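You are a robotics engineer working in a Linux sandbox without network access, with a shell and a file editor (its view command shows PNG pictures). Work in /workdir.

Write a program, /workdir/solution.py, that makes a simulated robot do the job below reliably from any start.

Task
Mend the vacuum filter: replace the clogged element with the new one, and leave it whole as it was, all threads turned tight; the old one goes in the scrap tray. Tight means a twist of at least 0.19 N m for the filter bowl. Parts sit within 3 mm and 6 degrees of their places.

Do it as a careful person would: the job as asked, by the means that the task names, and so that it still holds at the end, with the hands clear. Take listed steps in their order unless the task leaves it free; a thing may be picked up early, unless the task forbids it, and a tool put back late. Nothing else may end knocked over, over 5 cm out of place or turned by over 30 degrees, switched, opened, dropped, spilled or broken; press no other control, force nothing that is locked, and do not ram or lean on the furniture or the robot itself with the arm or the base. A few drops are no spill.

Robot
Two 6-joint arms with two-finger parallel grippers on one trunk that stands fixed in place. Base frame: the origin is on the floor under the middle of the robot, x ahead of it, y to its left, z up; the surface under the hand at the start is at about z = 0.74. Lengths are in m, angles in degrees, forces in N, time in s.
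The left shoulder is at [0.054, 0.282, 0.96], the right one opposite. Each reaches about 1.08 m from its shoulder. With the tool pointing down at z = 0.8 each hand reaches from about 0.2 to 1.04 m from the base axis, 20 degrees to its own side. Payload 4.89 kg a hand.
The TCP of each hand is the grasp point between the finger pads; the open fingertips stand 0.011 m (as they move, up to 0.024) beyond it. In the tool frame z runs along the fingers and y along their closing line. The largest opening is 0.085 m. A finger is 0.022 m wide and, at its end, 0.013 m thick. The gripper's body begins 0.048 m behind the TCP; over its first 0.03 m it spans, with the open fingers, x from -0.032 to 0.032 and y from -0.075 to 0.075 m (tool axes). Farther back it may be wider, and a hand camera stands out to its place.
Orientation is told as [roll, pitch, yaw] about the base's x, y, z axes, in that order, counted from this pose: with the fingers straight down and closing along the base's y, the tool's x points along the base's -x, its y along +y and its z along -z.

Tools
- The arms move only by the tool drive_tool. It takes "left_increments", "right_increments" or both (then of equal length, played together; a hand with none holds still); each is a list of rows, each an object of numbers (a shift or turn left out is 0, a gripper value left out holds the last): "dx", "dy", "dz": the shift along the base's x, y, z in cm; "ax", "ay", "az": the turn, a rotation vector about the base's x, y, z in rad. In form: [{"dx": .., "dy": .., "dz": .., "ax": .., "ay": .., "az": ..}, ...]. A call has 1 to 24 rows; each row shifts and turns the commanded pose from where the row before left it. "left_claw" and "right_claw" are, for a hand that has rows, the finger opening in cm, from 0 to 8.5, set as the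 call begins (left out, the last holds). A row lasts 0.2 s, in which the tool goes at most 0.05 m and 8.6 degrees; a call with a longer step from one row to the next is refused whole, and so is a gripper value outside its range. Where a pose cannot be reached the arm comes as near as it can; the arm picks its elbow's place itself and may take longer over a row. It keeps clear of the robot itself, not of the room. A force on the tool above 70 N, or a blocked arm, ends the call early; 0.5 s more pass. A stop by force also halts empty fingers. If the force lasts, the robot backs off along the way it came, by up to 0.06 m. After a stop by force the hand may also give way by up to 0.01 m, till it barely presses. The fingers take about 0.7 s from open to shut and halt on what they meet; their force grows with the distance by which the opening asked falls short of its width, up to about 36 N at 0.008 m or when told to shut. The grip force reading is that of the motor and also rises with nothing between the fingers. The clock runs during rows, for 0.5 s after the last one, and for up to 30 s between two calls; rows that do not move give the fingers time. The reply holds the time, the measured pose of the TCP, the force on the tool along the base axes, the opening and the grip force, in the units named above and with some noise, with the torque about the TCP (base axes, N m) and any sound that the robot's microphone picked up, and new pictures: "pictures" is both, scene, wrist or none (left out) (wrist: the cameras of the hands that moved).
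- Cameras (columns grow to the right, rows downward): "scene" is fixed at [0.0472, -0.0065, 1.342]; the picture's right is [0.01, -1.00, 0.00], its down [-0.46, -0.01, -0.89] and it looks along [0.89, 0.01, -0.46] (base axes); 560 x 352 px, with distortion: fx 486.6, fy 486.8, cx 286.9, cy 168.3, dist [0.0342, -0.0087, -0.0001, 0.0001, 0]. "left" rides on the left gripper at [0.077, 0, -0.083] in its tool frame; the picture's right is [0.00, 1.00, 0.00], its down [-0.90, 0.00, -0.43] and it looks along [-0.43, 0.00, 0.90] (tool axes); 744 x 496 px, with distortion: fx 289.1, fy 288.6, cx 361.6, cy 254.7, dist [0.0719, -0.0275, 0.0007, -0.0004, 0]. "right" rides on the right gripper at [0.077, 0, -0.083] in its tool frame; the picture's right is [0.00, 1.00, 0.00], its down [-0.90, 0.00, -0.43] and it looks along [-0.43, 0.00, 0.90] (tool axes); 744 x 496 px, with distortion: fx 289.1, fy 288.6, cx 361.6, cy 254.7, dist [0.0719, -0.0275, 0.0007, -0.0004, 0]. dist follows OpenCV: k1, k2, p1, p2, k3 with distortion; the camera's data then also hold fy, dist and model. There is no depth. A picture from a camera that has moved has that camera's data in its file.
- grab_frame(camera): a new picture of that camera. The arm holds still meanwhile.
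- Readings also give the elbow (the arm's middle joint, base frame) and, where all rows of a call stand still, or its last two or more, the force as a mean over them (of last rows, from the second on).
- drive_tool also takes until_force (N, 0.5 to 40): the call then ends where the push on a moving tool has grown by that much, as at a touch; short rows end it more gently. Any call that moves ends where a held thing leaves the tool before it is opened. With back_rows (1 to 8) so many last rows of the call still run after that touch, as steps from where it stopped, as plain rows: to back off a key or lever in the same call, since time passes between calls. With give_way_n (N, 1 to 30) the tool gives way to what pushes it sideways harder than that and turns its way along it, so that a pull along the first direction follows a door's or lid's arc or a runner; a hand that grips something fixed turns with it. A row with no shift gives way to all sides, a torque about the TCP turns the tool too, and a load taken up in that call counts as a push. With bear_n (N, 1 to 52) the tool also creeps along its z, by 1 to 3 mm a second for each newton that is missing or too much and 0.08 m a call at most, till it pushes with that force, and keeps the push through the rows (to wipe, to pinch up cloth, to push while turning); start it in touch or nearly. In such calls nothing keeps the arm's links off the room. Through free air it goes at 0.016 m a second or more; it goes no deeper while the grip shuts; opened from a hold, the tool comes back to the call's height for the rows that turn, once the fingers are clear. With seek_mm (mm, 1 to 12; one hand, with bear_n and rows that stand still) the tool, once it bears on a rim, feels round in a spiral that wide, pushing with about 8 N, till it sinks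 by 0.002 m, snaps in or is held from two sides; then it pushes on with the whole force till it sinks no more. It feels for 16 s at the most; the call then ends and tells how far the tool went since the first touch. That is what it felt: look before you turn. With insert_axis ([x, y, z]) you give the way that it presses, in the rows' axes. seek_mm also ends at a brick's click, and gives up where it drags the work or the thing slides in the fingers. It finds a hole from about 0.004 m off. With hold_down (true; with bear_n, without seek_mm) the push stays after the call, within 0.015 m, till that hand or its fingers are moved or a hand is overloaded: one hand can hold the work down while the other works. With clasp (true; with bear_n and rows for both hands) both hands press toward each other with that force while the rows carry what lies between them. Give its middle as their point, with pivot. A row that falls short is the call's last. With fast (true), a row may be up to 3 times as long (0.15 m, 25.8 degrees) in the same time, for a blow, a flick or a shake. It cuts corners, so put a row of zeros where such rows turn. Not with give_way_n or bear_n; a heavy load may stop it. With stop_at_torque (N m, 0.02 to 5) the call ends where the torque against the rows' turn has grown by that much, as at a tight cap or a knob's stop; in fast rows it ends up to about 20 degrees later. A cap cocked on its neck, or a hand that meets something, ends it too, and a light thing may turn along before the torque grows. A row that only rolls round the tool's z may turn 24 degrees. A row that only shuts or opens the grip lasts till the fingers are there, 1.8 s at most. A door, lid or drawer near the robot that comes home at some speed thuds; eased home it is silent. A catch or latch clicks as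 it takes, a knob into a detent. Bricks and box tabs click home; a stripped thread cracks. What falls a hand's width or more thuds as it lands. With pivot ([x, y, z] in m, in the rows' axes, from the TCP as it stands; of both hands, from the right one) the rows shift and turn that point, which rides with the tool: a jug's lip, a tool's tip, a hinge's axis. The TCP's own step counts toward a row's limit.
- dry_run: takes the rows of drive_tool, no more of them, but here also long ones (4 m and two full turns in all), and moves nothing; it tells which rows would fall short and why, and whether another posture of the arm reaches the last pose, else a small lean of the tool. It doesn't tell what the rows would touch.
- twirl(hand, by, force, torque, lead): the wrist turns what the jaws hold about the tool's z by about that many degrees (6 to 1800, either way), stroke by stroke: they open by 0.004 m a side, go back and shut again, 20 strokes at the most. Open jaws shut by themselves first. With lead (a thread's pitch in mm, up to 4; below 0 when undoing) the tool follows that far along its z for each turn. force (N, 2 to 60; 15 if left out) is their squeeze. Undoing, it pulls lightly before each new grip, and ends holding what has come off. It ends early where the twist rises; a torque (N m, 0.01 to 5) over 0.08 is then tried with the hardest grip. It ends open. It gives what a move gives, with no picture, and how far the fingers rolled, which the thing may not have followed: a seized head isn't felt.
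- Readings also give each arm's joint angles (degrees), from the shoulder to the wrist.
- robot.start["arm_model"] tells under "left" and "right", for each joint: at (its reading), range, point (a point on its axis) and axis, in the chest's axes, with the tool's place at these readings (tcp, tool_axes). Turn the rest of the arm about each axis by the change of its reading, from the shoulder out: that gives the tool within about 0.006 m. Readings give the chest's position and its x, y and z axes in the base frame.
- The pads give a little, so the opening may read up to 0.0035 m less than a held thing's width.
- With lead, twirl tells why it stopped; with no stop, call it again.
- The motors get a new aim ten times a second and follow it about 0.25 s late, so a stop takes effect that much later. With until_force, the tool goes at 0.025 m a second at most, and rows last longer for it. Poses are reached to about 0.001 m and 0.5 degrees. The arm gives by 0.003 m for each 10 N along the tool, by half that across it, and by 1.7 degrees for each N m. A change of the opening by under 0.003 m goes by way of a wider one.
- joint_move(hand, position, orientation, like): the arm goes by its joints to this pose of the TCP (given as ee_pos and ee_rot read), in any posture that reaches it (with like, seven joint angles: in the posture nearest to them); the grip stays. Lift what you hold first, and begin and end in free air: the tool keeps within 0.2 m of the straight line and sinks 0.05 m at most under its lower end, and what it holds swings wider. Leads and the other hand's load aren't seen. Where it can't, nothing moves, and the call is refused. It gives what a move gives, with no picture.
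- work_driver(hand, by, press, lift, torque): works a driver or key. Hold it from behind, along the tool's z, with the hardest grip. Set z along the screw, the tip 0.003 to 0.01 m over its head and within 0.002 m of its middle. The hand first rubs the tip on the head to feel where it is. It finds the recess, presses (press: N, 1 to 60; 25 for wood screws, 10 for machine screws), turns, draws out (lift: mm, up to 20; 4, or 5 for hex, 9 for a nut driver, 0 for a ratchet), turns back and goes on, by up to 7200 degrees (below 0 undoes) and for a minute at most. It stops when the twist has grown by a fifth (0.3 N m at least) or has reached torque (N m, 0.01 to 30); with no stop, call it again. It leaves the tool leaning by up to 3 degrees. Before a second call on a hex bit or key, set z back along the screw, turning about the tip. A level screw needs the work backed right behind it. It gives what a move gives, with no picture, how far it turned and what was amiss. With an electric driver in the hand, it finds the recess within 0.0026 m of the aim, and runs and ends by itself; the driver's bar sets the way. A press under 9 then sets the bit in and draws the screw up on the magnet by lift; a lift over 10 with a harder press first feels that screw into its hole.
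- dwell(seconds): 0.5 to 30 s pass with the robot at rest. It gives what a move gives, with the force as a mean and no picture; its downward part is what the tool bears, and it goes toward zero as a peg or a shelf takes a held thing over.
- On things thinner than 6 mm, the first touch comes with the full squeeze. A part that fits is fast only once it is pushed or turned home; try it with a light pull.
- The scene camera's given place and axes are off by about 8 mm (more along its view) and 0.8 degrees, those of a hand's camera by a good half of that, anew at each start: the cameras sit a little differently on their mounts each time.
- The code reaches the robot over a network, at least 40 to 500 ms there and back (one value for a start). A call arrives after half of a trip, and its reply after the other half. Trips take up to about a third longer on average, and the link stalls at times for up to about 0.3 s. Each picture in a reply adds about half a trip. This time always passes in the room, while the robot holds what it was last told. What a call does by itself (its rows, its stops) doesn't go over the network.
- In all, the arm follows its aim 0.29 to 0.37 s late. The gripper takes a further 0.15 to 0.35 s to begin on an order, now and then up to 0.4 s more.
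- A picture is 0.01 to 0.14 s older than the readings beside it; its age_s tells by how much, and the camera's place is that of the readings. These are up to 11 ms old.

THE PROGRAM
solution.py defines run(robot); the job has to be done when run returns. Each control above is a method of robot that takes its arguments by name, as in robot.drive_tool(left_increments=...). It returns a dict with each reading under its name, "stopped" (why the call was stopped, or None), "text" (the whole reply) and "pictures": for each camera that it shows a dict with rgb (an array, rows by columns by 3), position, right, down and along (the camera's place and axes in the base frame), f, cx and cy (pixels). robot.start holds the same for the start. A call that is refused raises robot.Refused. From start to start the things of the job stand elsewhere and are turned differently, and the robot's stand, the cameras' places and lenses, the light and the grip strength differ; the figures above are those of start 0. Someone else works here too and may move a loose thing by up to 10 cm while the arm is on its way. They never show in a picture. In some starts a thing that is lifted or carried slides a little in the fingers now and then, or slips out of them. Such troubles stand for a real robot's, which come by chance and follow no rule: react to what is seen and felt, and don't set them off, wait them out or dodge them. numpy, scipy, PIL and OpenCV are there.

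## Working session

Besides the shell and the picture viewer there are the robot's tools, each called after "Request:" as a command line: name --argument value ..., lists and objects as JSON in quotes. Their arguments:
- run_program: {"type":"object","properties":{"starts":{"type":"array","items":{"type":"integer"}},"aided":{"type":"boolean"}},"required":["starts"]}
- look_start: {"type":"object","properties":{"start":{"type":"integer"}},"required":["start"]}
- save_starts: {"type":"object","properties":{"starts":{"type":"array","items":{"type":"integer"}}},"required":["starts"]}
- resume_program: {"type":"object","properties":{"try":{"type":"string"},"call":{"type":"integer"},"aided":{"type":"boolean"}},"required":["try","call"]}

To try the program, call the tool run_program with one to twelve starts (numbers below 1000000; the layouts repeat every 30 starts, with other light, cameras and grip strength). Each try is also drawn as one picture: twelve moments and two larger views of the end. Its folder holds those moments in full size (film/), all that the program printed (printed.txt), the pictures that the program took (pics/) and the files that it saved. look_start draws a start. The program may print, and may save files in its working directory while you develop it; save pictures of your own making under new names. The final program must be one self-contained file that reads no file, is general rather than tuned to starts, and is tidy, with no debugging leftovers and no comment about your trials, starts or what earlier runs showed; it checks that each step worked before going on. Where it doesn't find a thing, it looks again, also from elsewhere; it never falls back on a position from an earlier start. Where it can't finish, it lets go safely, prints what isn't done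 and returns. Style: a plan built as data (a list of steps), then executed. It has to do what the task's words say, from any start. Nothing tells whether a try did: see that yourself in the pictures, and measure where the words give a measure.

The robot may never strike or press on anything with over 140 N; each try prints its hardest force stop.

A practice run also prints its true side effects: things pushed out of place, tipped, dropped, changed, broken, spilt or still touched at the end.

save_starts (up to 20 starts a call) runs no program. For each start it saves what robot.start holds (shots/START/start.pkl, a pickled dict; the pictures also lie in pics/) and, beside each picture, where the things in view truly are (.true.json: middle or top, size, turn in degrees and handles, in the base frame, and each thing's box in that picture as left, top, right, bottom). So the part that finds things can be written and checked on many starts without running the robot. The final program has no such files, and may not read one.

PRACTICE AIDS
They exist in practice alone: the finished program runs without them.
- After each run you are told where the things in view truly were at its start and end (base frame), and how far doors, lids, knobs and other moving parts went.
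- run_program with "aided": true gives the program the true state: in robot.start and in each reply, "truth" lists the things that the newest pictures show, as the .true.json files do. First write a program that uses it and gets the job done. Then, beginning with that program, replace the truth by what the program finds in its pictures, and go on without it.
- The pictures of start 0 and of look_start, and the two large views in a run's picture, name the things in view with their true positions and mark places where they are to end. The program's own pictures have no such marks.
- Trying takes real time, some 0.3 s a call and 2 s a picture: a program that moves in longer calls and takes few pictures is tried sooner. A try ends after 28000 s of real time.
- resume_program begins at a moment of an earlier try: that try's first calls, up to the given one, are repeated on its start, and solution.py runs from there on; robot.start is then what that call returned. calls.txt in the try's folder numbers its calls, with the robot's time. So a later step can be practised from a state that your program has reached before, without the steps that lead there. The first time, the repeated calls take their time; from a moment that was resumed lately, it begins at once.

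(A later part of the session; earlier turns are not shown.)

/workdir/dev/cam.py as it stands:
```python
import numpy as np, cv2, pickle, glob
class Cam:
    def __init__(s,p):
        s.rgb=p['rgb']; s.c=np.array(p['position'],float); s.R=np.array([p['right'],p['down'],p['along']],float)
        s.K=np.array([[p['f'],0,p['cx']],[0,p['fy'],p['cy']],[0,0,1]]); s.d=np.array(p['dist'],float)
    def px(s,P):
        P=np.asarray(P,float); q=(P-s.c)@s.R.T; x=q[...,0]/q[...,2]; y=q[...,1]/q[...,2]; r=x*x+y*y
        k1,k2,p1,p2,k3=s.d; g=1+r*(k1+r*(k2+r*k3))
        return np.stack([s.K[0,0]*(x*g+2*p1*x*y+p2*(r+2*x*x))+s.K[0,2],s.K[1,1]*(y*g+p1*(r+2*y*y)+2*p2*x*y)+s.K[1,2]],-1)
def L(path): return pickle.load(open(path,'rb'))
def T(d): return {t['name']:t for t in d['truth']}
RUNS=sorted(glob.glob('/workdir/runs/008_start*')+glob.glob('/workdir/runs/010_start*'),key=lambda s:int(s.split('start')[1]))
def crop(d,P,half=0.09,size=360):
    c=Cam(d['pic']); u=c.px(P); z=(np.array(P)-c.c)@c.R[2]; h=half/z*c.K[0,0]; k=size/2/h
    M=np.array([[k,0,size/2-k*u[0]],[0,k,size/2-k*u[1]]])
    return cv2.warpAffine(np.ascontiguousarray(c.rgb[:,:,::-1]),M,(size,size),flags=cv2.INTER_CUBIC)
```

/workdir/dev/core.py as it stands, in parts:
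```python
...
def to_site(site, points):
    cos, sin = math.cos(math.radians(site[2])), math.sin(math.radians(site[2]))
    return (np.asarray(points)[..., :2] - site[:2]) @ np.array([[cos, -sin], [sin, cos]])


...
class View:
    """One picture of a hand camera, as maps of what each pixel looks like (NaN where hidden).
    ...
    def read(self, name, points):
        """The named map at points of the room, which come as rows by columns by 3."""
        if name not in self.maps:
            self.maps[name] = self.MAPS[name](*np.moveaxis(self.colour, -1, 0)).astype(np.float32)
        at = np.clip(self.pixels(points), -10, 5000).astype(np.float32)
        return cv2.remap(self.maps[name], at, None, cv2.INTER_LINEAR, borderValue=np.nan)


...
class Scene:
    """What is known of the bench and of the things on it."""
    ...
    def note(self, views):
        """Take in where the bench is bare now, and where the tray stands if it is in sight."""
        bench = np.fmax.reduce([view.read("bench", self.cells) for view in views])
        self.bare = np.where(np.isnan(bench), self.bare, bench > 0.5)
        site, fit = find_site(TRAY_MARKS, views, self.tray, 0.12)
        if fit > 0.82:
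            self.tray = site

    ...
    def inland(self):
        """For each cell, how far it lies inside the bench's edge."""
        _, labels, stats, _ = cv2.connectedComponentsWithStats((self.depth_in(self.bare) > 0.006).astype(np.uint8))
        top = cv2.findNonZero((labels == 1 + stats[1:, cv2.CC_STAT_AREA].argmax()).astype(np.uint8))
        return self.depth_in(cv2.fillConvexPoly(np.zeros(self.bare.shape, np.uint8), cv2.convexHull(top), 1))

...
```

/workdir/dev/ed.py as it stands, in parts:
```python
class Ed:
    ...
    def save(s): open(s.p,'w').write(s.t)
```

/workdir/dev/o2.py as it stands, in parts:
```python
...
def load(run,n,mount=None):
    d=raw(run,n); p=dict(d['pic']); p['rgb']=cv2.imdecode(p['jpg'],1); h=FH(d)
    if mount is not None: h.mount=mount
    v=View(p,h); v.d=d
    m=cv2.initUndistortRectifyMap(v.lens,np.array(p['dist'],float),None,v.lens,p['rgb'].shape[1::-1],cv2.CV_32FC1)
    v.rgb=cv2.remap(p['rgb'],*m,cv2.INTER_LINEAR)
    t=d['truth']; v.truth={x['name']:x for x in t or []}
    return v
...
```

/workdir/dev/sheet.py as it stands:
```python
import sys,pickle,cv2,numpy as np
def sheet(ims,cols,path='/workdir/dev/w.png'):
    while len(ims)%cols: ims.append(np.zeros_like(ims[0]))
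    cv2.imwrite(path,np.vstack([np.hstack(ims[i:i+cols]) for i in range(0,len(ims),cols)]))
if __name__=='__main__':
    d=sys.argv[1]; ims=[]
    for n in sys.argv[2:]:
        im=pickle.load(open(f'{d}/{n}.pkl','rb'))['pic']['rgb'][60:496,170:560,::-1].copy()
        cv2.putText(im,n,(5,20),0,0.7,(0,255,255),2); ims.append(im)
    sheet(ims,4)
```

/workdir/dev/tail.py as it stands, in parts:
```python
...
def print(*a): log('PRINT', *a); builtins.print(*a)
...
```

View /workdir/runs/027_start26/film.png

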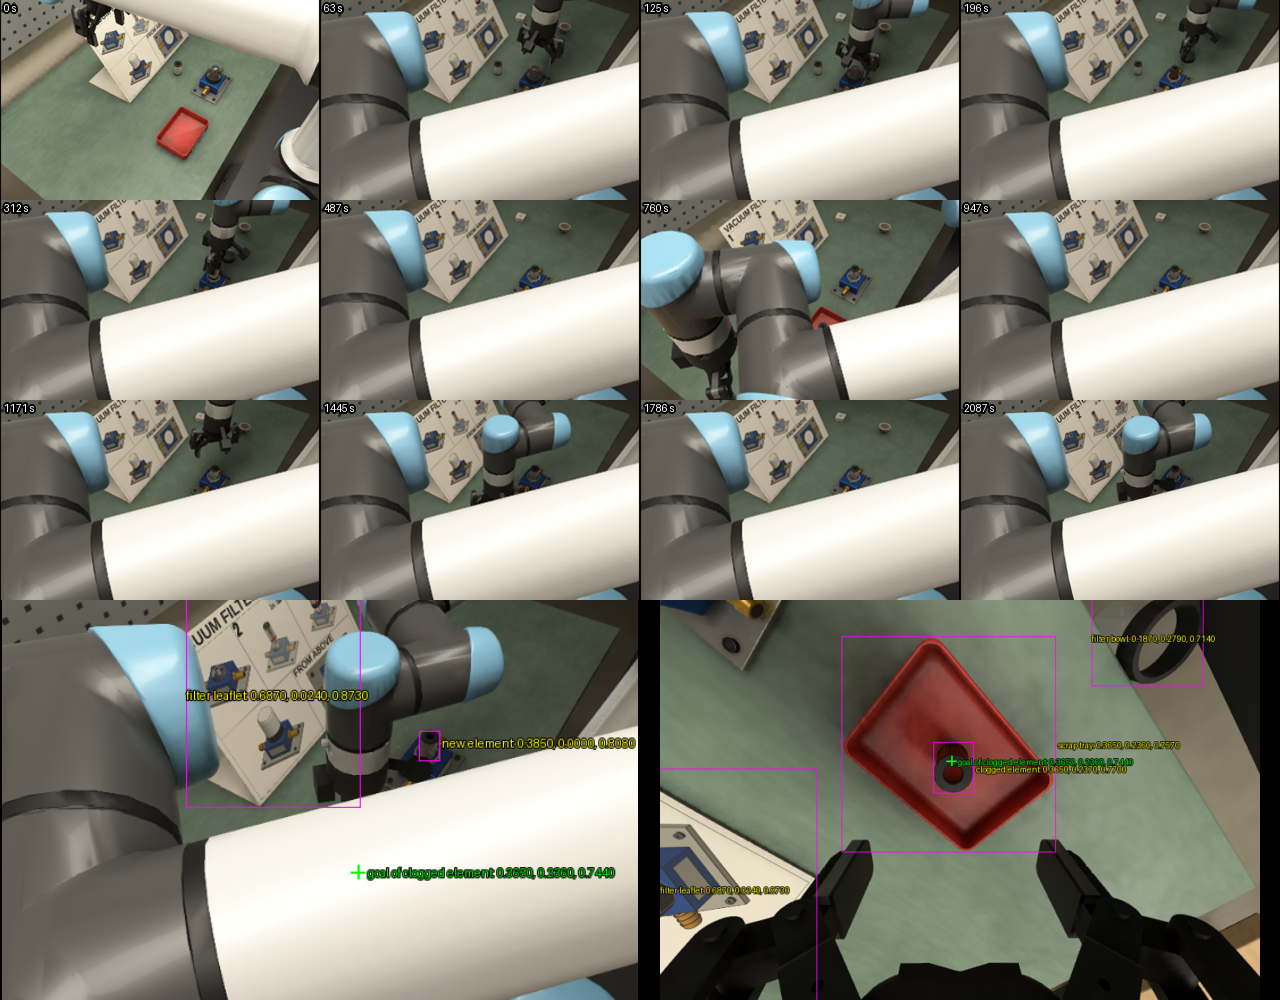

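```bash
cd /workdir/runs/027_start26; grep -n "passed its limit" log.txt | grep TEXT | cut -d: -f1 | while read n; do sed -n "$((n-7)),$((n+6))p" log.txt | grep -v DRY | cut -c1-330; echo ------; done | head -120; head -30 log.txt | cut -c1-220
```

```text
   * find_site 0.2s ('tray', [0.368, 0.232, -2.203], 0.94)
   * likely_poses 0.5s ('the bowl', 2106, [([0.384, 0.052, 0.774], 90, 0.05)])
   * likely_poses 0.7s ('the bowl', 4050, [([0.36, 0.052, 0.797], 64, 0.04)])
   * measure 1.7s ('the bowl', [0.376, 0.0623, 0.7735], [0.99, -0.14, 0.0], 'tilt', 90, 'fit', 0.03, 'TRUE', None)
   * choose 1.0s (28, [0.872, -0.348, 0.874, 44.848, 0.0], 0.085, 'awk', np.float64(0.0))
  255 r t=975.4 n=24 {'right_claw': 8.5} p=[0.7792, -0.27, 1.0081] r=[0.3, 0.0, -44.8] F=[0.1, 0.1, -0.4] M=[0.0, 0.02, -0.04] gap=0.0852
  256 r t=978.1 n=8 {'right_claw': 8.5} p=[0.8575, -0.3382, 0.8717] r=[0.3, -0.1, -44.8] F=[-1.9, -2.1, 0.1] M=[0.19, -0.36, -0.04] gap=0.0852
      TEXT ['stopped in row 8 (right hand): the force on the tool passed its limit at 70 N (the readings are from after the stop); the commanded pose is now the measured one']
PRINT Trouble while trying to unscrew the bowl and stand it aside: the right hand was held up: stopped in row 8 (right hand): the force on the tool passed its limit at 70 N (the readings are from after the stop); the commanded pose is now the measured one.
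>> make_safe
  257 r t=979.5 n=1 {'right_claw': 8.5} p=[0.8574, -0.338, 0.8718] r=[0.2, 0.1, -44.9] F=[0.2, -0.4, -0.1] M=[0.03, 0.0, 0.0] gap=0.0852
==== CHECK unscrew the bowl and stand it aside
   * choose 0.3s (28, [0.385, 0.0, 1.04, 44.848, 0.0], 0.085, 'awk', np.float64(0.0))
  259 r t=986.0 n=24 {'right_claw': 8.5} p=[0.4291, -0.0301, 1.0243] r=[0.2, -0.2, -44.8] F=[0.0, -0.3, 0.2] M=[0.02, 0.0, 0.0] gap=0.0852
------
   * find_site 0.2s ('tray', [0.372, 0.22, 1.623], 0.51)
   * likely_poses 0.5s ('the bowl', 2106, [([0.41, -0.009, 0.81], 90, 0.26)])
   * likely_poses 0.7s ('the bowl', 4050, [([0.406, -0.01, 0.829], 56, 0.19)])
   * measure 1.7s ('the bowl', [0.4102, -0.0093, 0.8105], [1.0, -0.02, 0.0], 'tilt', 90, 'fit', 0.16, 'TRUE', None)
   * choose 1.2s (28, [0.872, -0.352, 0.874, 44.848, 0.0], 0.085, 'awk', np.float64(0.0))
  342 r t=1196.3 n=24 {'right_claw': 8.5} p=[0.8081, -0.3082, 0.9302] r=[-0.1, 0.1, -45.0] F=[-0.1, 0.6, -0.6] M=[-0.02, 0.03, 0.01] gap=0.0852
  343 r t=1198.2 n=5 {'right_claw': 8.5} p=[0.8551, -0.3454, 0.8746] r=[-0.3, 0.2, -44.6] F=[-1.2, 0.0, -1.0] M=[0.03, -0.1, -0.01] gap=0.0852
      TEXT ['stopped in row 5 (right hand): the force on the tool passed its limit at 70 N (the readings are from after the stop); the commanded pose is now the measured one']
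PRINT Trouble while trying to unscrew the bowl and stand it aside: the right hand was held up: stopped in row 5 (right hand): the force on the tool passed its limit at 70 N (the readings are from after the stop); the commanded pose is now the measured one.
>> make_safe
  344 r t=1199.5 n=1 {'right_claw': 8.5} p=[0.8566, -0.344, 0.8755] r=[-0.3, 0.3, -44.7] F=[-1.4, 0.0, -0.7] M=[0.03, -0.11, -0.02] gap=0.0852
==== CHECK unscrew the bowl and stand it aside
   * choose 0.5s (28, [0.385, 0.0, 1.04, 44.848, 0.0], 0.085, 'awk', np.float64(0.0))
  346 r t=1206.0 n=24 {'right_claw': 8.5} p=[0.4295, -0.033, 1.0248] r=[-0.4, 0.1, -45.1] F=[-1.1, 1.5, -0.4] M=[0.03, -0.01, 0.02] gap=0.0852
------
   * find_site 0.2s ('tray', [0.369, 0.236, 1.614], 0.88)
   * likely_poses 0.4s ('the bowl', 2106, [([0.378, 0.061, 0.774], 90, 0.07)])
   * likely_poses 0.8s ('the bowl', 4050, [([0.373, 0.047, 0.782], 59, 0.07)])
   * measure 1.7s ('the bowl', [0.3797, 0.0616, 0.7735], [0.99, -0.14, 0.0], 'tilt', 90, 'fit', 0.03, 'TRUE', None)
   * choose 1.1s (28, [0.869, -0.365, 0.874, 44.848, 0.0], 0.085, 'awk', np.float64(0.0))
  429 r t=1413.3 n=24 {'right_claw': 8.5} p=[0.7782, -0.2832, 0.9845] r=[-0.1, 0.1, -45.1] F=[-0.4, -0.5, 0.1] M=[-0.01, -0.04, 0.01] gap=0.0852
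  430 r t=1416.0 n=8 {'right_claw': 8.5} p=[0.8572, -0.3538, 0.8716] r=[0.0, -0.1, -45.1] F=[-0.3, 0.4, 0.0] M=[-0.02, 0.0, 0.03] gap=0.0852
      TEXT ['stopped in row 8 (right hand): the force on the tool passed its limit at 70 N (the readings are from after the stop); the commanded pose is now the measured one']
PRINT Trouble while trying to unscrew the bowl and stand it aside: the right hand was held up: stopped in row 8 (right hand): the force on the tool passed its limit at 70 N (the readings are from after the stop); the commanded pose is now the measured one.
>> make_safe
  431 r t=1417.2 n=1 {'right_claw': 8.5} p=[0.8571, -0.3539, 0.8718] r=[0.0, -0.1, -45.1] F=[0.1, -0.4, -0.5] M=[0.03, -0.05, -0.01] gap=0.0852
==== CHECK unscrew the bowl and stand it aside
   * choose 0.4s (28, [0.385, 0.0, 1.04, 44.848, 0.0], 0.085, 'awk', np.float64(0.0))
  433 r t=1423.8 n=24 {'right_claw': 8.5} p=[0.4289, -0.0328, 1.0232] r=[-0.1, -0.2, -45.1] F=[-0.4, 0.4, -0.1] M=[-0.04, -0.04, 0.01] gap=0.0852
------
   * find_site 0.1s ('tray', [0.363, 0.226, 1.671], 0.75)
   * likely_poses 0.4s ('the bowl', 2106, [([0.387, 0.036, 0.81], 90, 0.21)])
   * likely_poses 0.6s ('the bowl', 4050, [([0.382, 0.025, 0.841], 54, 0.2)])
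   * measure 1.3s ('the bowl', [0.3963, 0.0368, 0.7735], [-0.1, 1.0, 0.0], 'tilt', 90, 'fit', 0.13, 'TRUE', None)
   * choose 0.9s (28, [0.87, -0.358, 0.874, -45.152, 0.0], 0.085, 'awk', np.float64(0.0))
  511 r t=1619.3 n=24 {'right_claw': 8.5} p=[0.8444, -0.3393, 0.8776] r=[-0.1, 0.0, 45.0] F=[0.3, -0.6, -0.8] M=[-0.01, 0.0, 0.0] gap=0.0852
  512 r t=1620.8 n=2 {'right_claw': 8.5} p=[0.8575, -0.3524, 0.873] r=[-0.5, -0.3, 44.6] F=[-3.1, -0.3, 0.2] M=[0.03, -0.13, -0.12] gap=0.0852
      TEXT ['stopped in row 2 (right hand): the force on the tool passed its limit at 70 N (the readings are from after the stop); the commanded pose is now the measured one']
PRINT Trouble while trying to unscrew the bowl and stand it aside: the right hand was held up: stopped in row 2 (right hand): the force on the tool passed its limit at 70 N (the readings are from after the stop); the commanded pose is now the measured one.
>> make_safe
  513 r t=1622.1 n=1 {'right_claw': 8.5} p=[0.8576, -0.3528, 0.8726] r=[-0.2, -0.2, 44.9] F=[-1.8, 0.1, -0.2] M=[0.01, -0.13, -0.12] gap=0.0852
==== CHECK unscrew the bowl and stand it aside
   * choose 0.5s (28, [0.385, 0.0, 1.04, -45.152, 0.0], 0.085, 'awk', np.float64(0.0))
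  515 r t=1628.5 n=24 {'right_claw': 8.5} p=[0.3869, 0.0008, 1.0418] r=[0.2, 0.3, 44.9] F=[0.0, 0.1, 0.8] M=[-0.01, -0.04, -0.03] gap=0.0852
------
  602 VIEW v217
   * find_site 0.1s ('tray', [0.245, 0.109, -75.073], 0.0)
   * likely_poses 0.3s ('the bowl', 2106, [([0.773, -0.502, 0.775], 0, 0.27)])
   * likely_poses 0.6s ('the bowl', 4050, [([0.772, -0.488, 0.776], 46, 0.33)])
   * measure 1.2s ('the bowl', [0.7714, -0.4854, 0.7742], [-0.05, 0.64, 0.77], 'tilt', 40, 'fit', 0.26, 'TRUE', None)
   * choose 0.9s (28, [0.87, -0.358, 0.874, 44.848, 0.0], 0.085, 'awk', np.float64(0.0))
  604 r t=1842.5 n=8 {'right_claw': 8.5} p=[0.8583, -0.3881, 0.8733] r=[0.3, 0.1, -44.8] F=[-1.2, -1.4, -0.8] M=[0.05, -0.11, -0.01] gap=0.0852
      TEXT ['stopped in row 8 (right hand): the force on the tool passed its limit at 70 N (the readings are from after the stop); the commanded pose is now the measured one']
PRINT Trouble while trying to unscrew the bowl and stand it aside: the right hand was held up: stopped in row 8 (right hand): the force on the tool passed its limit at 70 N (the readings are from after the stop); the commanded pose is now the measured one.
>> make_safe
  605 r t=1843.8 n=1 {'right_claw': 8.5} p=[0.8582, -0.3879, 0.8733] r=[0.2, 0.1, -44.8] F=[-1.1, 0.2, 0.1] M=[-0.01, -0.05, 0.04] gap=0.0852
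==== CHECK unscrew the bowl and stand it aside
   * choose 0.3s (28, [0.385, 0.0, 1.04, 44.848, 0.0], 0.085, 'awk', np.float64(0.0))
  607 r t=1850.2 n=24 {'right_claw': 8.5} p=[0.4471, -0.0541, 1.0176] r=[0.0, 0.0, -45.2] F=[0.4, 0.5, 0.8] M=[0.0, -0.03, 0.0] gap=0.0852
------
   * find_site 0.2s ('tray', [0.368, 0.231, 1.976], 0.94)
   * likely_poses 0.4s ('the bowl', 2106, [([0.377, 0.057, 0.774], 90, 0.07)])
   * likely_poses 0.7s ('the bowl', 4050, [([0.368, 0.059, 0.805], 58, 0.07)])
   * measure 1.6s ('the bowl', [0.377, 0.0581, 0.7735], [0.97, 0.23, 0.0], 'tilt', 90, 'fit', 0.04, 'TRUE', None)
   * choose 1.2s (28, [0.868, -0.364, 0.874, 44.848, 0.0], 0.085, 'awk', np.float64(0.0))
  690 r t=2060.0 n=24 {'right_claw': 8.5} p=[0.7601, -0.2672, 1.006] r=[-0.3, 0.1, -45.1] F=[-0.3, -0.4, -0.6] M=[-0.03, 0.02, 0.02] gap=0.0852
  691 r t=2062.6 n=8 {'right_claw': 8.5} p=[0.8566, -0.3521, 0.8724] r=[-0.2, -0.1, -45.1] F=[-2.2, -0.1, 0.7] M=[0.05, -0.17, 0.0] gap=0.0852
      TEXT ['stopped in row 8 (right hand): the force on the tool passed its limit at 70 N (the readings are from after the stop); the commanded pose is now the measured one']
PRINT Trouble while trying to unscrew the bowl and stand it aside: the right hand was held up: stopped in row 8 (right hand): the force on the tool passed its limit at 70 N (the readings are from after the stop); the commanded pose is now the measured one.
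>> make_safe
  692 r t=2063.8 n=1 {'right_claw': 8.5} p=[0.8565, -0.3521, 0.8725] r=[-0.2, 0.0, -45.1] F=[-0.5, 0.0, 0.3] M=[-0.02, -0.04, 0.03] gap=0.0852
==== CHECK unscrew the bowl and stand it aside
   * choose 0.5s (28, [0.385, 0.0, 1.04, 44.848, 0.0], 0.085, 'awk', np.float64(0.0))
  694 r t=2070.5 n=24 {'right_claw': 8.5} p=[0.4289, -0.0327, 1.0245] r=[-0.1, 0.1, -45.1] F=[0.4, -1.5, 0.8] M=[0.01, 0.01, 0.01] gap=0.0852
------
==== CHECK find the filter, the tray and the leaflet
  1 r t=375.8 n=5  p=[0.3823, 0.0017, 1.1004] r=[0.1, 0.0, -0.4] F=[0.3, 0.2, 0.0] M=[0.01, 0.04, -0.02] gap=0.0532
  2 r t=382.1 n=23 {'right_claw': 8.5} p=[0.4218, -0.6228, 1.1002] r=[0.3, -0.1, 0.1] F=[-0.1, -0.4, -0.1] M=[0.0, 0.0, -0.01] gap=0.0851
      TEXT ['heard: thud']
  3 l t=383.8 n=3 {'left_claw': 8.5} p=[0.421, 0.6205, 1.1005] r=[0.1, 0.0, 0.0] F=[0.6, -0.2, 0.4] M=[0.01, -0.01, -0.02] gap=0.0853
  4 r t=388.9 n=20  p=[0.4506, -0.1026, 1.0998] r=[0.3, -0.1, 0.1] F=[0.2, 0.4, -0.6] M=[-0.01, -0.01, -0.02] gap=0.0851
  5 VIEW v001
   * find_site 0.8s ('filter', [0.383, -0.004, -3.25], 0.66)
  6 r t=392.3 n=5  p=[0.3797, -0.1065, 1.1009] r=[0.2, -0.2, -3.0] F=[0.3, 0.1, 0.6] M=[0.0, -0.01, 0.01] gap=0.0851
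  7 VIEW v002
  8 r t=395.9 n=9  p=[0.3897, 0.0939, 1.101] r=[0.2, -0.1, -3.0] F=[0.3, -0.8, -0.4] M=[0.0, 0.01, 0.0] gap=0.0851
  9 VIEW v003
   * find_site 0.9s ('tray', [0.361, 0.234, -0.039], 0.88)
   * find_site 1.7s ('leaflet', [0.683, 0.023, 1.265], 1.0)
   * find_site 0.2s ('tray', [0.361, 0.234, -0.062], 0.88)
>> calibrate
   * choose 1.5s (28, [0.383, -0.004, 0.897, 81.75, 0.0], 0.085, 'awk', np.float64(0.0))
  11 r t=403.6 n=13 {'right_claw': 8.5} p=[0.384, -0.0072, 0.8968] r=[0.2, 0.0, -88.2] F=[0.0, 0.1, -0.6] M=[0.01, -0.01, 0.01] gap=0.0851
  12 VIEW v004
  13 r t=407.4 n=9 {'right_claw': 8.5} p=[0.3854, -0.0059, 0.8986] r=[0.2, 0.1, -33.1] F=[1.1, -0.5, -0.2] M=[-0.02, 0.01, 0.02] gap=0.0851
  14 VIEW v005
  15 r t=411.4 n=10 {'right_claw': 8.5} p=[0.3856, -0.0056, 0.8987] r=[0.3, -0.1, 26.7] F=[-0.3, -0.2, -0.5] M=[-0.02, 0.01, -0.01] gap=0.0851
  16 VIEW v006
  17 r t=415.1 n=9 {'right_claw': 8.5} p=[0.3857, -0.0056, 0.8974] r=[0.3, -0.1, 81.9] F=[0.2, 0.0, 0.1] M=[-0.02, 0.02, -0.02] gap=0.0851
  18 VIEW v007
   * fit_mount 0.9s ([0.385, 0.0003, -0.1516], [-1.3, 4.4, -2.8, -0.3, -3.1, -3.8], None)
   * find_site 0.2s ('tray', [0.366, 0.238, 1.603], 0.88)
   * likely_poses 5.5s ('the new element', 76713, [([0.216, 0.287, 0.755], 90, 0.5), ([0.764, -0.482, 0.755], 90, 0.4), ([0.366, 0.234, 0.77], 0, 0.33), ([0.222, 0.275, 0.766], 0, 0.33), ([0.222, 0.275, 0.766], 0, 0.32),
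==== CHECK find the filter, the tray and the leaflet
==== CHECK unscrew the bowl and stand it aside
```

```bash
cd /workdir/runs/027_start26; grep -n -A8 "0.87, -0.359, 0.874" log.txt | cut -c1-200 | head -12; ../../dev/py - <<'EOF'
import pickle,glob,cv2,numpy as np
out=[]
for f in sorted(glob.glob('v*.pkl')):
    d=pickle.load(open(f,'rb'))
    if d['pos'][0]>0.76 and d['side']=='right':
        print(f,np.round(d['pos'],3))
        out.append(cv2.imdecode(d['pic']['jpg'],1)[...,::-1])
m=np.vstack([np.hstack(out[:2]),np.hstack(out[2:4])])
cv2.imwrite('/tmp/wall.png',m)
EOF
```

```text
188:   * choose 1.0s (28, [0.87, -0.359, 0.874, -45.152, 0.0], 0.085, 'awk', np.float64(0.0))
189-  123 r t=640.9 n=8 {'right_claw': 8.5} p=[0.8632, -0.3639, 0.8704] r=[-0.1, -2.9, 42.5] F=[-23.6, -11.0, -3.9] M=[0.99, -1.54, -1.37] gap=0.0843
190-  124 VIEW v040
191-  125 r t=645.6 n=14 {'right_claw': 8.5} p=[0.8624, -0.3552, 0.872] r=[0.8, -2.5, -42.3] F=[-26.1, 9.3, -2.3] M=[-0.79, -1.84, 1.42] gap=0.0843
192-  126 VIEW v041
193-   * find_site 0.1s ('tray', [0.247, 0.107, -77.759], 0.0)
194-   * likely_poses 0.4s ('the bowl', 2106, [([0.858, -0.365, 0.768], 90, -0.01)])
195-   * likely_poses 0.5s ('the bowl', 4050, [([0.855, -0.36, 0.778], 70, -0.01)])
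196-   * measure 1.2s ('the bowl', [0.8584, -0.3641, 0.7685], [0.97, -0.26, 0.0], 'tilt', 90, 'fit', -0.04, 'TRUE', None)
v038.pkl [ 0.785 -0.505  0.872]
v039.pkl [ 0.785 -0.505  0.872]
v040.pkl [ 0.863 -0.364  0.87 ]
v041.pkl [ 0.862 -0.355  0.872]
v136.pkl [ 0.775 -0.495  0.879]
v137.pkl [ 0.774 -0.495  0.878]
v216.pkl [ 0.793 -0.503  0.87 ]
v217.pkl [ 0.79  -0.504  0.874]
```

View /tmp/wall.png

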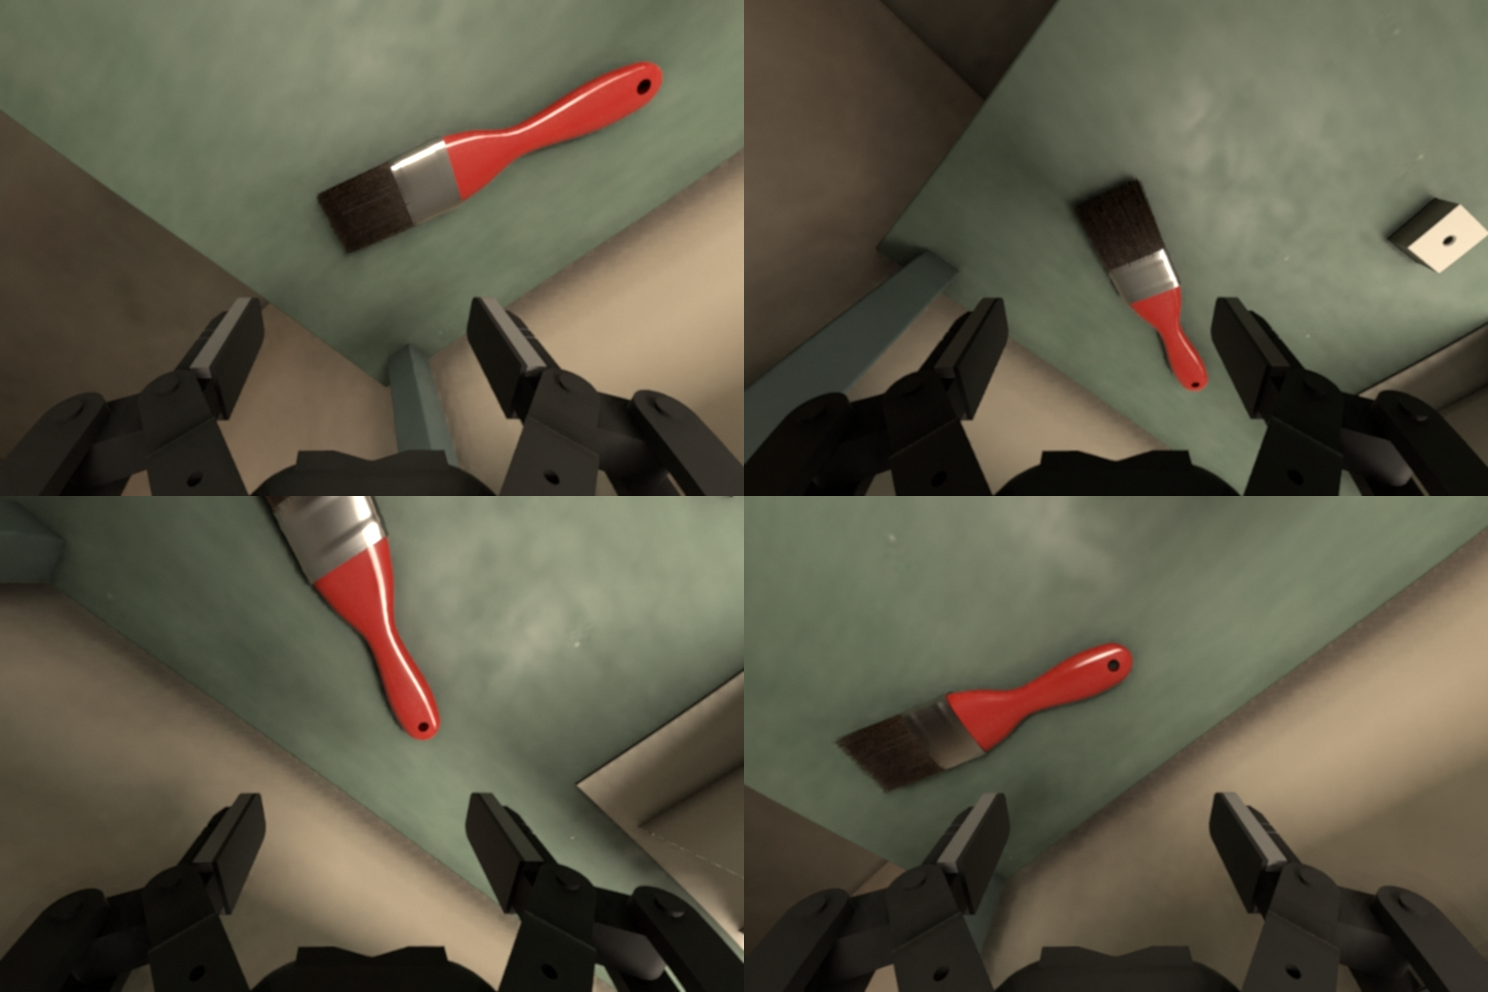

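```bash
cd /workdir; ls shots | head -40 | tr '\n' ' '; python3 - <<'EOF'
from PIL import Image
import glob
fs=sorted(glob.glob('shots/*/pics/*scene.png'))
print(len(fs))
fs=fs[:9]
m=Image.new('RGB',(560*3,352*3))
for i,f in enumerate(fs): m.paste(Image.open(f).convert('RGB'),((i%3)*560,(i//3)*352))
m.save('/tmp/scenes.png'); print(fs)
EOF
```

```text
0 1 10 11 12 13 14 15 16 17 18 19 2 3 4 5 6 7 8 9 20
['shots/0/pics/000_scene.png', 'shots/1/pics/000_scene.png', 'shots/10/pics/000_scene.png', 'shots/11/pics/000_scene.png', 'shots/12/pics/000_scene.png', 'shots/13/pics/000_scene.png', 'shots/14/pics/000_scene.png', 'shots/15/pics/000_scene.png', 'shots/16/pics/000_scene.png']
```

View /tmp/scenes.png

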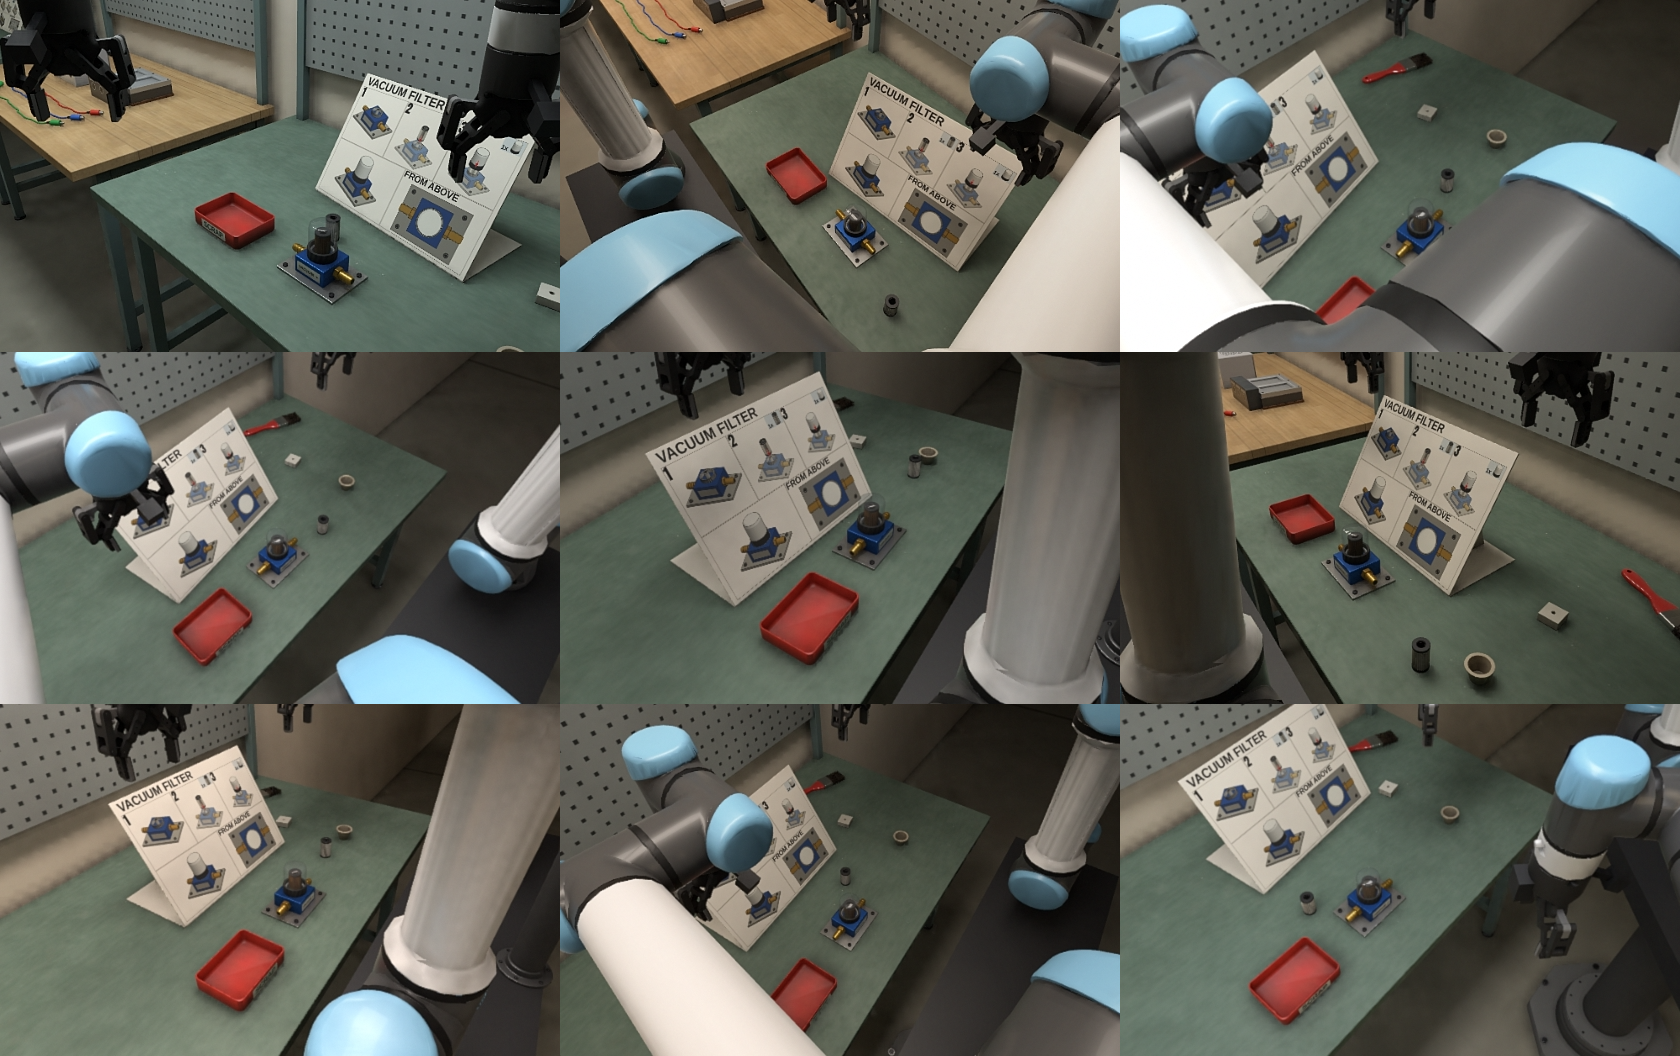

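```bash
cd /workdir/dev; sed -n 1,60p off.py; ls ../runs | grep -E '^02[2-7]' | tr '\n' ' '
```

```text
import sys,time; sys.path.insert(0,'/workdir/dev')
from cam import L,T,RUNS,glob,pickle
from sheet import sheet
exec(open('/workdir/dev/p1_vision.py').read())
class FH:
    def __init__(s): s.mount=np.zeros(6); s.tints=[]
def mkview(d,h,gap=0.085):
    h.position=d['pos']; h.axes=d['R']; h.gap=d.get('gap',gap); v=View(d['pic'],h); v.d=d
    v.bgr=cv2.undistort(np.ascontiguousarray(d['pic']['rgb'][:,:,::-1]),v.lens,np.array(d['pic']['dist'])); return v
def tsite(t): return np.array([*t['centre'][:2],t['yaw']+90])
def dots(im,v,P,col=(0,255,255),r=1):
    for u in v.pixels(np.asarray(P).reshape(-1,3)):
        if abs(u).max()<3000: cv2.circle(im,(int(u[0]*16),int(u[1]*16)),r*16,col,-1,cv2.LINE_AA,4)
022_start100 022_start101 022_start102 022_start103 022_start92 022_start93 022_start94 022_start95 022_start96 022_start97 022_start98 022_start99 023_start104 023_start105 023_start106 023_start107 023_start108 023_start109 023_start120 023_start122 023_start123 023_start124 023_start133 023_start136 024_start10029 024_start1020 024_start11020 024_start12011 024_start2011 024_start3002 024_start4023 024_start5014 024_start6005 024_start7026 024_start8017 024_start9008 025_start13002 025_start14013 025_start15004 025_start16005 025_start17016 025_start18007 025_start19008 025_start20009 026_start20 026_start21 026_start22 026_start23 026_start24 026_start25 026_start26 026_start27 026_start28 026_start29 027_start26 
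```

```bash
cd /workdir/dev; cat > /tmp/edge.py <<'EOF'
import sys,glob,pickle,re
exec(open('/workdir/dev/core.py').read())
class FH(Hand):
    def __init__(s): s.mount=np.zeros(6); s.tints=[]
    position=axes=gap=load=None
def load(f,h):
    d=pickle.load(open(f,'rb')); p=dict(d['pic']); p['rgb']=cv2.imdecode(p['jpg'],1)
    h.position,h.axes,h.gap,h.load=d['pos'],d['R'],d['gap'],None
    h.tints=list(d['tints']); return View(p,h),d
ims=[]
for run in sorted(glob.glob('/workdir/runs/02[2457]_start*')):
    fs=sorted(glob.glob(run+'/v*.pkl'))
    ds=[pickle.load(open(f,'rb')) for f in fs[:14]]
    n=next(i for i,d in enumerate(ds) if d['sites'][2] is not None)
    cal=next(d for d in ds if np.any(d['mount']))
    h=FH(); views=[load(f,h)[0] for f in fs[:n]]
    sc=Scene(); sc.filter,sc.tray,sc.leaflet=cal['sites']
    out=[]
    def depth():
        inl=sc.inland()>0
        x=to_site(sc.filter,sc.cells[inl])[:,0]
        x2=to_site(sc.filter,sc.cells[inl&sc.bare])[:,0]
        return round(x.max(),3),round(np.percentile(x2,99),3)
    sc.note(views); out.append(depth())
    h.mount=cal['mount']; sc.note(views); out.append(depth())
    ims.append((sc.bare*128+(sc.inland()>0)*100).astype(np.uint8)[::-1,::-1].copy())
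    allo=[]
    for f in fs[n:]:
        hh=FH(); v,d=load(f,hh); hh.mount=d['mount']
        if d['load']: continue
        b=v.read('bench',sc.cells); sc.bare=np.where(np.isnan(b),sc.bare,b>0.5); allo.append(depth()[0])
    print(run[14:],np.round(sc.filter,2),out,min(allo),max(allo),flush=True)
ims=ims[:32]+[ims[0]*0]*(32-len(ims[:32]))
cv2.imwrite('/tmp/edge.png',np.vstack([np.hstack(ims[i:i+4]) for i in range(0,32,4)]))
EOF
./py /tmp/edge.py 2>&1 | sed 's/np.float64//g'
```

```text
022_start100 [ 0.43 -0.05 -0.13] [((0.491), (0.461)), ((0.491), (0.461))] 0.491 0.541
022_start101 [ 0.49 -0.1  -0.22] [((0.459), (0.428)), ((0.468), (0.433))] 0.468 0.541
022_start102 [ 0.39 -0.05 -0.06] [((0.5), (0.475)), ((0.5), (0.472))] 0.5 0.54
022_start103 [ 0.38  0.05 -0.14] [((0.496), (0.471)), ((0.501), (0.476))] 0.501 0.536
022_start92 [0.48 0.1  0.19] [((0.474), (0.441)), ((0.49), (0.464))] 0.49 0.49
022_start93 [  0.77  -0.06 -44.86] [((0.45), (0.415)), ((0.45), (0.411))] 0.422 0.553
022_start94 [0.39 0.   0.  ] [((0.499), (0.454)), ((0.509), (0.464))] 0.509 0.539
022_start95 [ 0.38 -0.1  -0.21] [((0.504), (0.464)), ((0.509), (0.469))] 0.509 0.738
022_start96 [ 0.43 -0.1   0.03] [((0.51), (0.455)), ((0.52), (0.465))] 0.52 0.54
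022_start97 [ 0.44  0.   -0.41] [((0.502), (0.45)), ((0.502), (0.454))] 0.48 0.789
022_start98 [0.48 0.   0.11] [((0.509), (0.446)), ((0.514), (0.456))] 0.514 0.536
022_start99 [ 0.43 -0.05 -0.34] [((0.504), (0.458)), ((0.514), (0.466))] 0.514 0.538
024_start10029 [ 0.43 -0.05 -0.25] [((0.492), (0.457)), ((0.502), (0.467))] 0.502 0.502
024_start1020 [  0.77  -0.06 -45.08] [((0.437), (0.391)), ((0.444), (0.394))] 0.444 0.543
024_start11020 [ 0.44 -0.05  0.26] [((0.494), (0.469)), ((0.494), (0.469))] 0.494 0.494
024_start12011 [ 0.48 -0.1  -0.2 ] [((0.468), (0.426)), ((0.468), (0.426))] 0.468 0.536
024_start2011 [ 0.39 -0.   -0.02] [((0.53), (0.47)), ((0.54), (0.48))] 0.54 0.54
024_start3002 [ 0.49  0.1  -0.09] [((0.444), (0.415)), ((0.449), (0.42))] 0.449 0.449
024_start4023 [  0.77  -0.06 -45.19] [((0.462), (0.42)), ((0.462), (0.416))] 0.462 0.558
024_start5014 [ 0.39 -0.   -0.09] [((0.544), (0.469)), ((0.539), (0.464))] 0.539 0.539
024_start6005 [ 0.39 -0.1  -0.32] [((0.512), (0.456)), ((0.537), (0.478))] 0.513 0.537
024_start7026 [ 0.44 -0.1  -0.05] [((0.505), (0.46)), ((0.515), (0.47))] 0.515 0.725
024_start8017 [ 0.44 -0.    0.19] [((0.523), (0.463)), ((0.533), (0.468))] 0.533 0.533
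024_start9008 [ 0.48 -0.    0.2 ] [((0.49), (0.445)), ((0.49), (0.452))] 0.49 0.535
025_start13002 [ 0.39 -0.05 -0.19] [((0.508), (0.465)), ((0.508), (0.463))] 0.508 0.541
025_start14013 [  0.77  -0.06 -44.98] [((0.436), (0.404)), ((0.443), (0.408))] 0.422 0.549
025_start15004 [ 0.38 -0.    0.04] [((0.515), (0.46)), ((0.52), (0.46))] 0.52 0.54
025_start16005 [ 0.44 -0.05  0.04] [((0.54), (0.465)), ((0.54), (0.465))] 0.54 0.555
025_start17016 [ 0.43 -0.1   0.15] [((0.504), (0.469)), ((0.504), (0.465))] 0.504 0.535
025_start18007 [ 0.44  0.   -0.56] [((0.526), (0.461)), ((0.526), (0.464))] 0.526 0.526
025_start19008 [ 0.43 -0.   -0.  ] [((0.531), (0.461)), ((0.531), (0.461))] 0.531 0.556
025_start20009 [ 0.39 -0.05 -0.34] [((0.503), (0.462)), ((0.508), (0.463))] 0.508 0.545
027_start26 [ 0.38  0.   -0.15] [((0.515), (0.476)), ((0.529), (0.488))] 0.529 0.802
```

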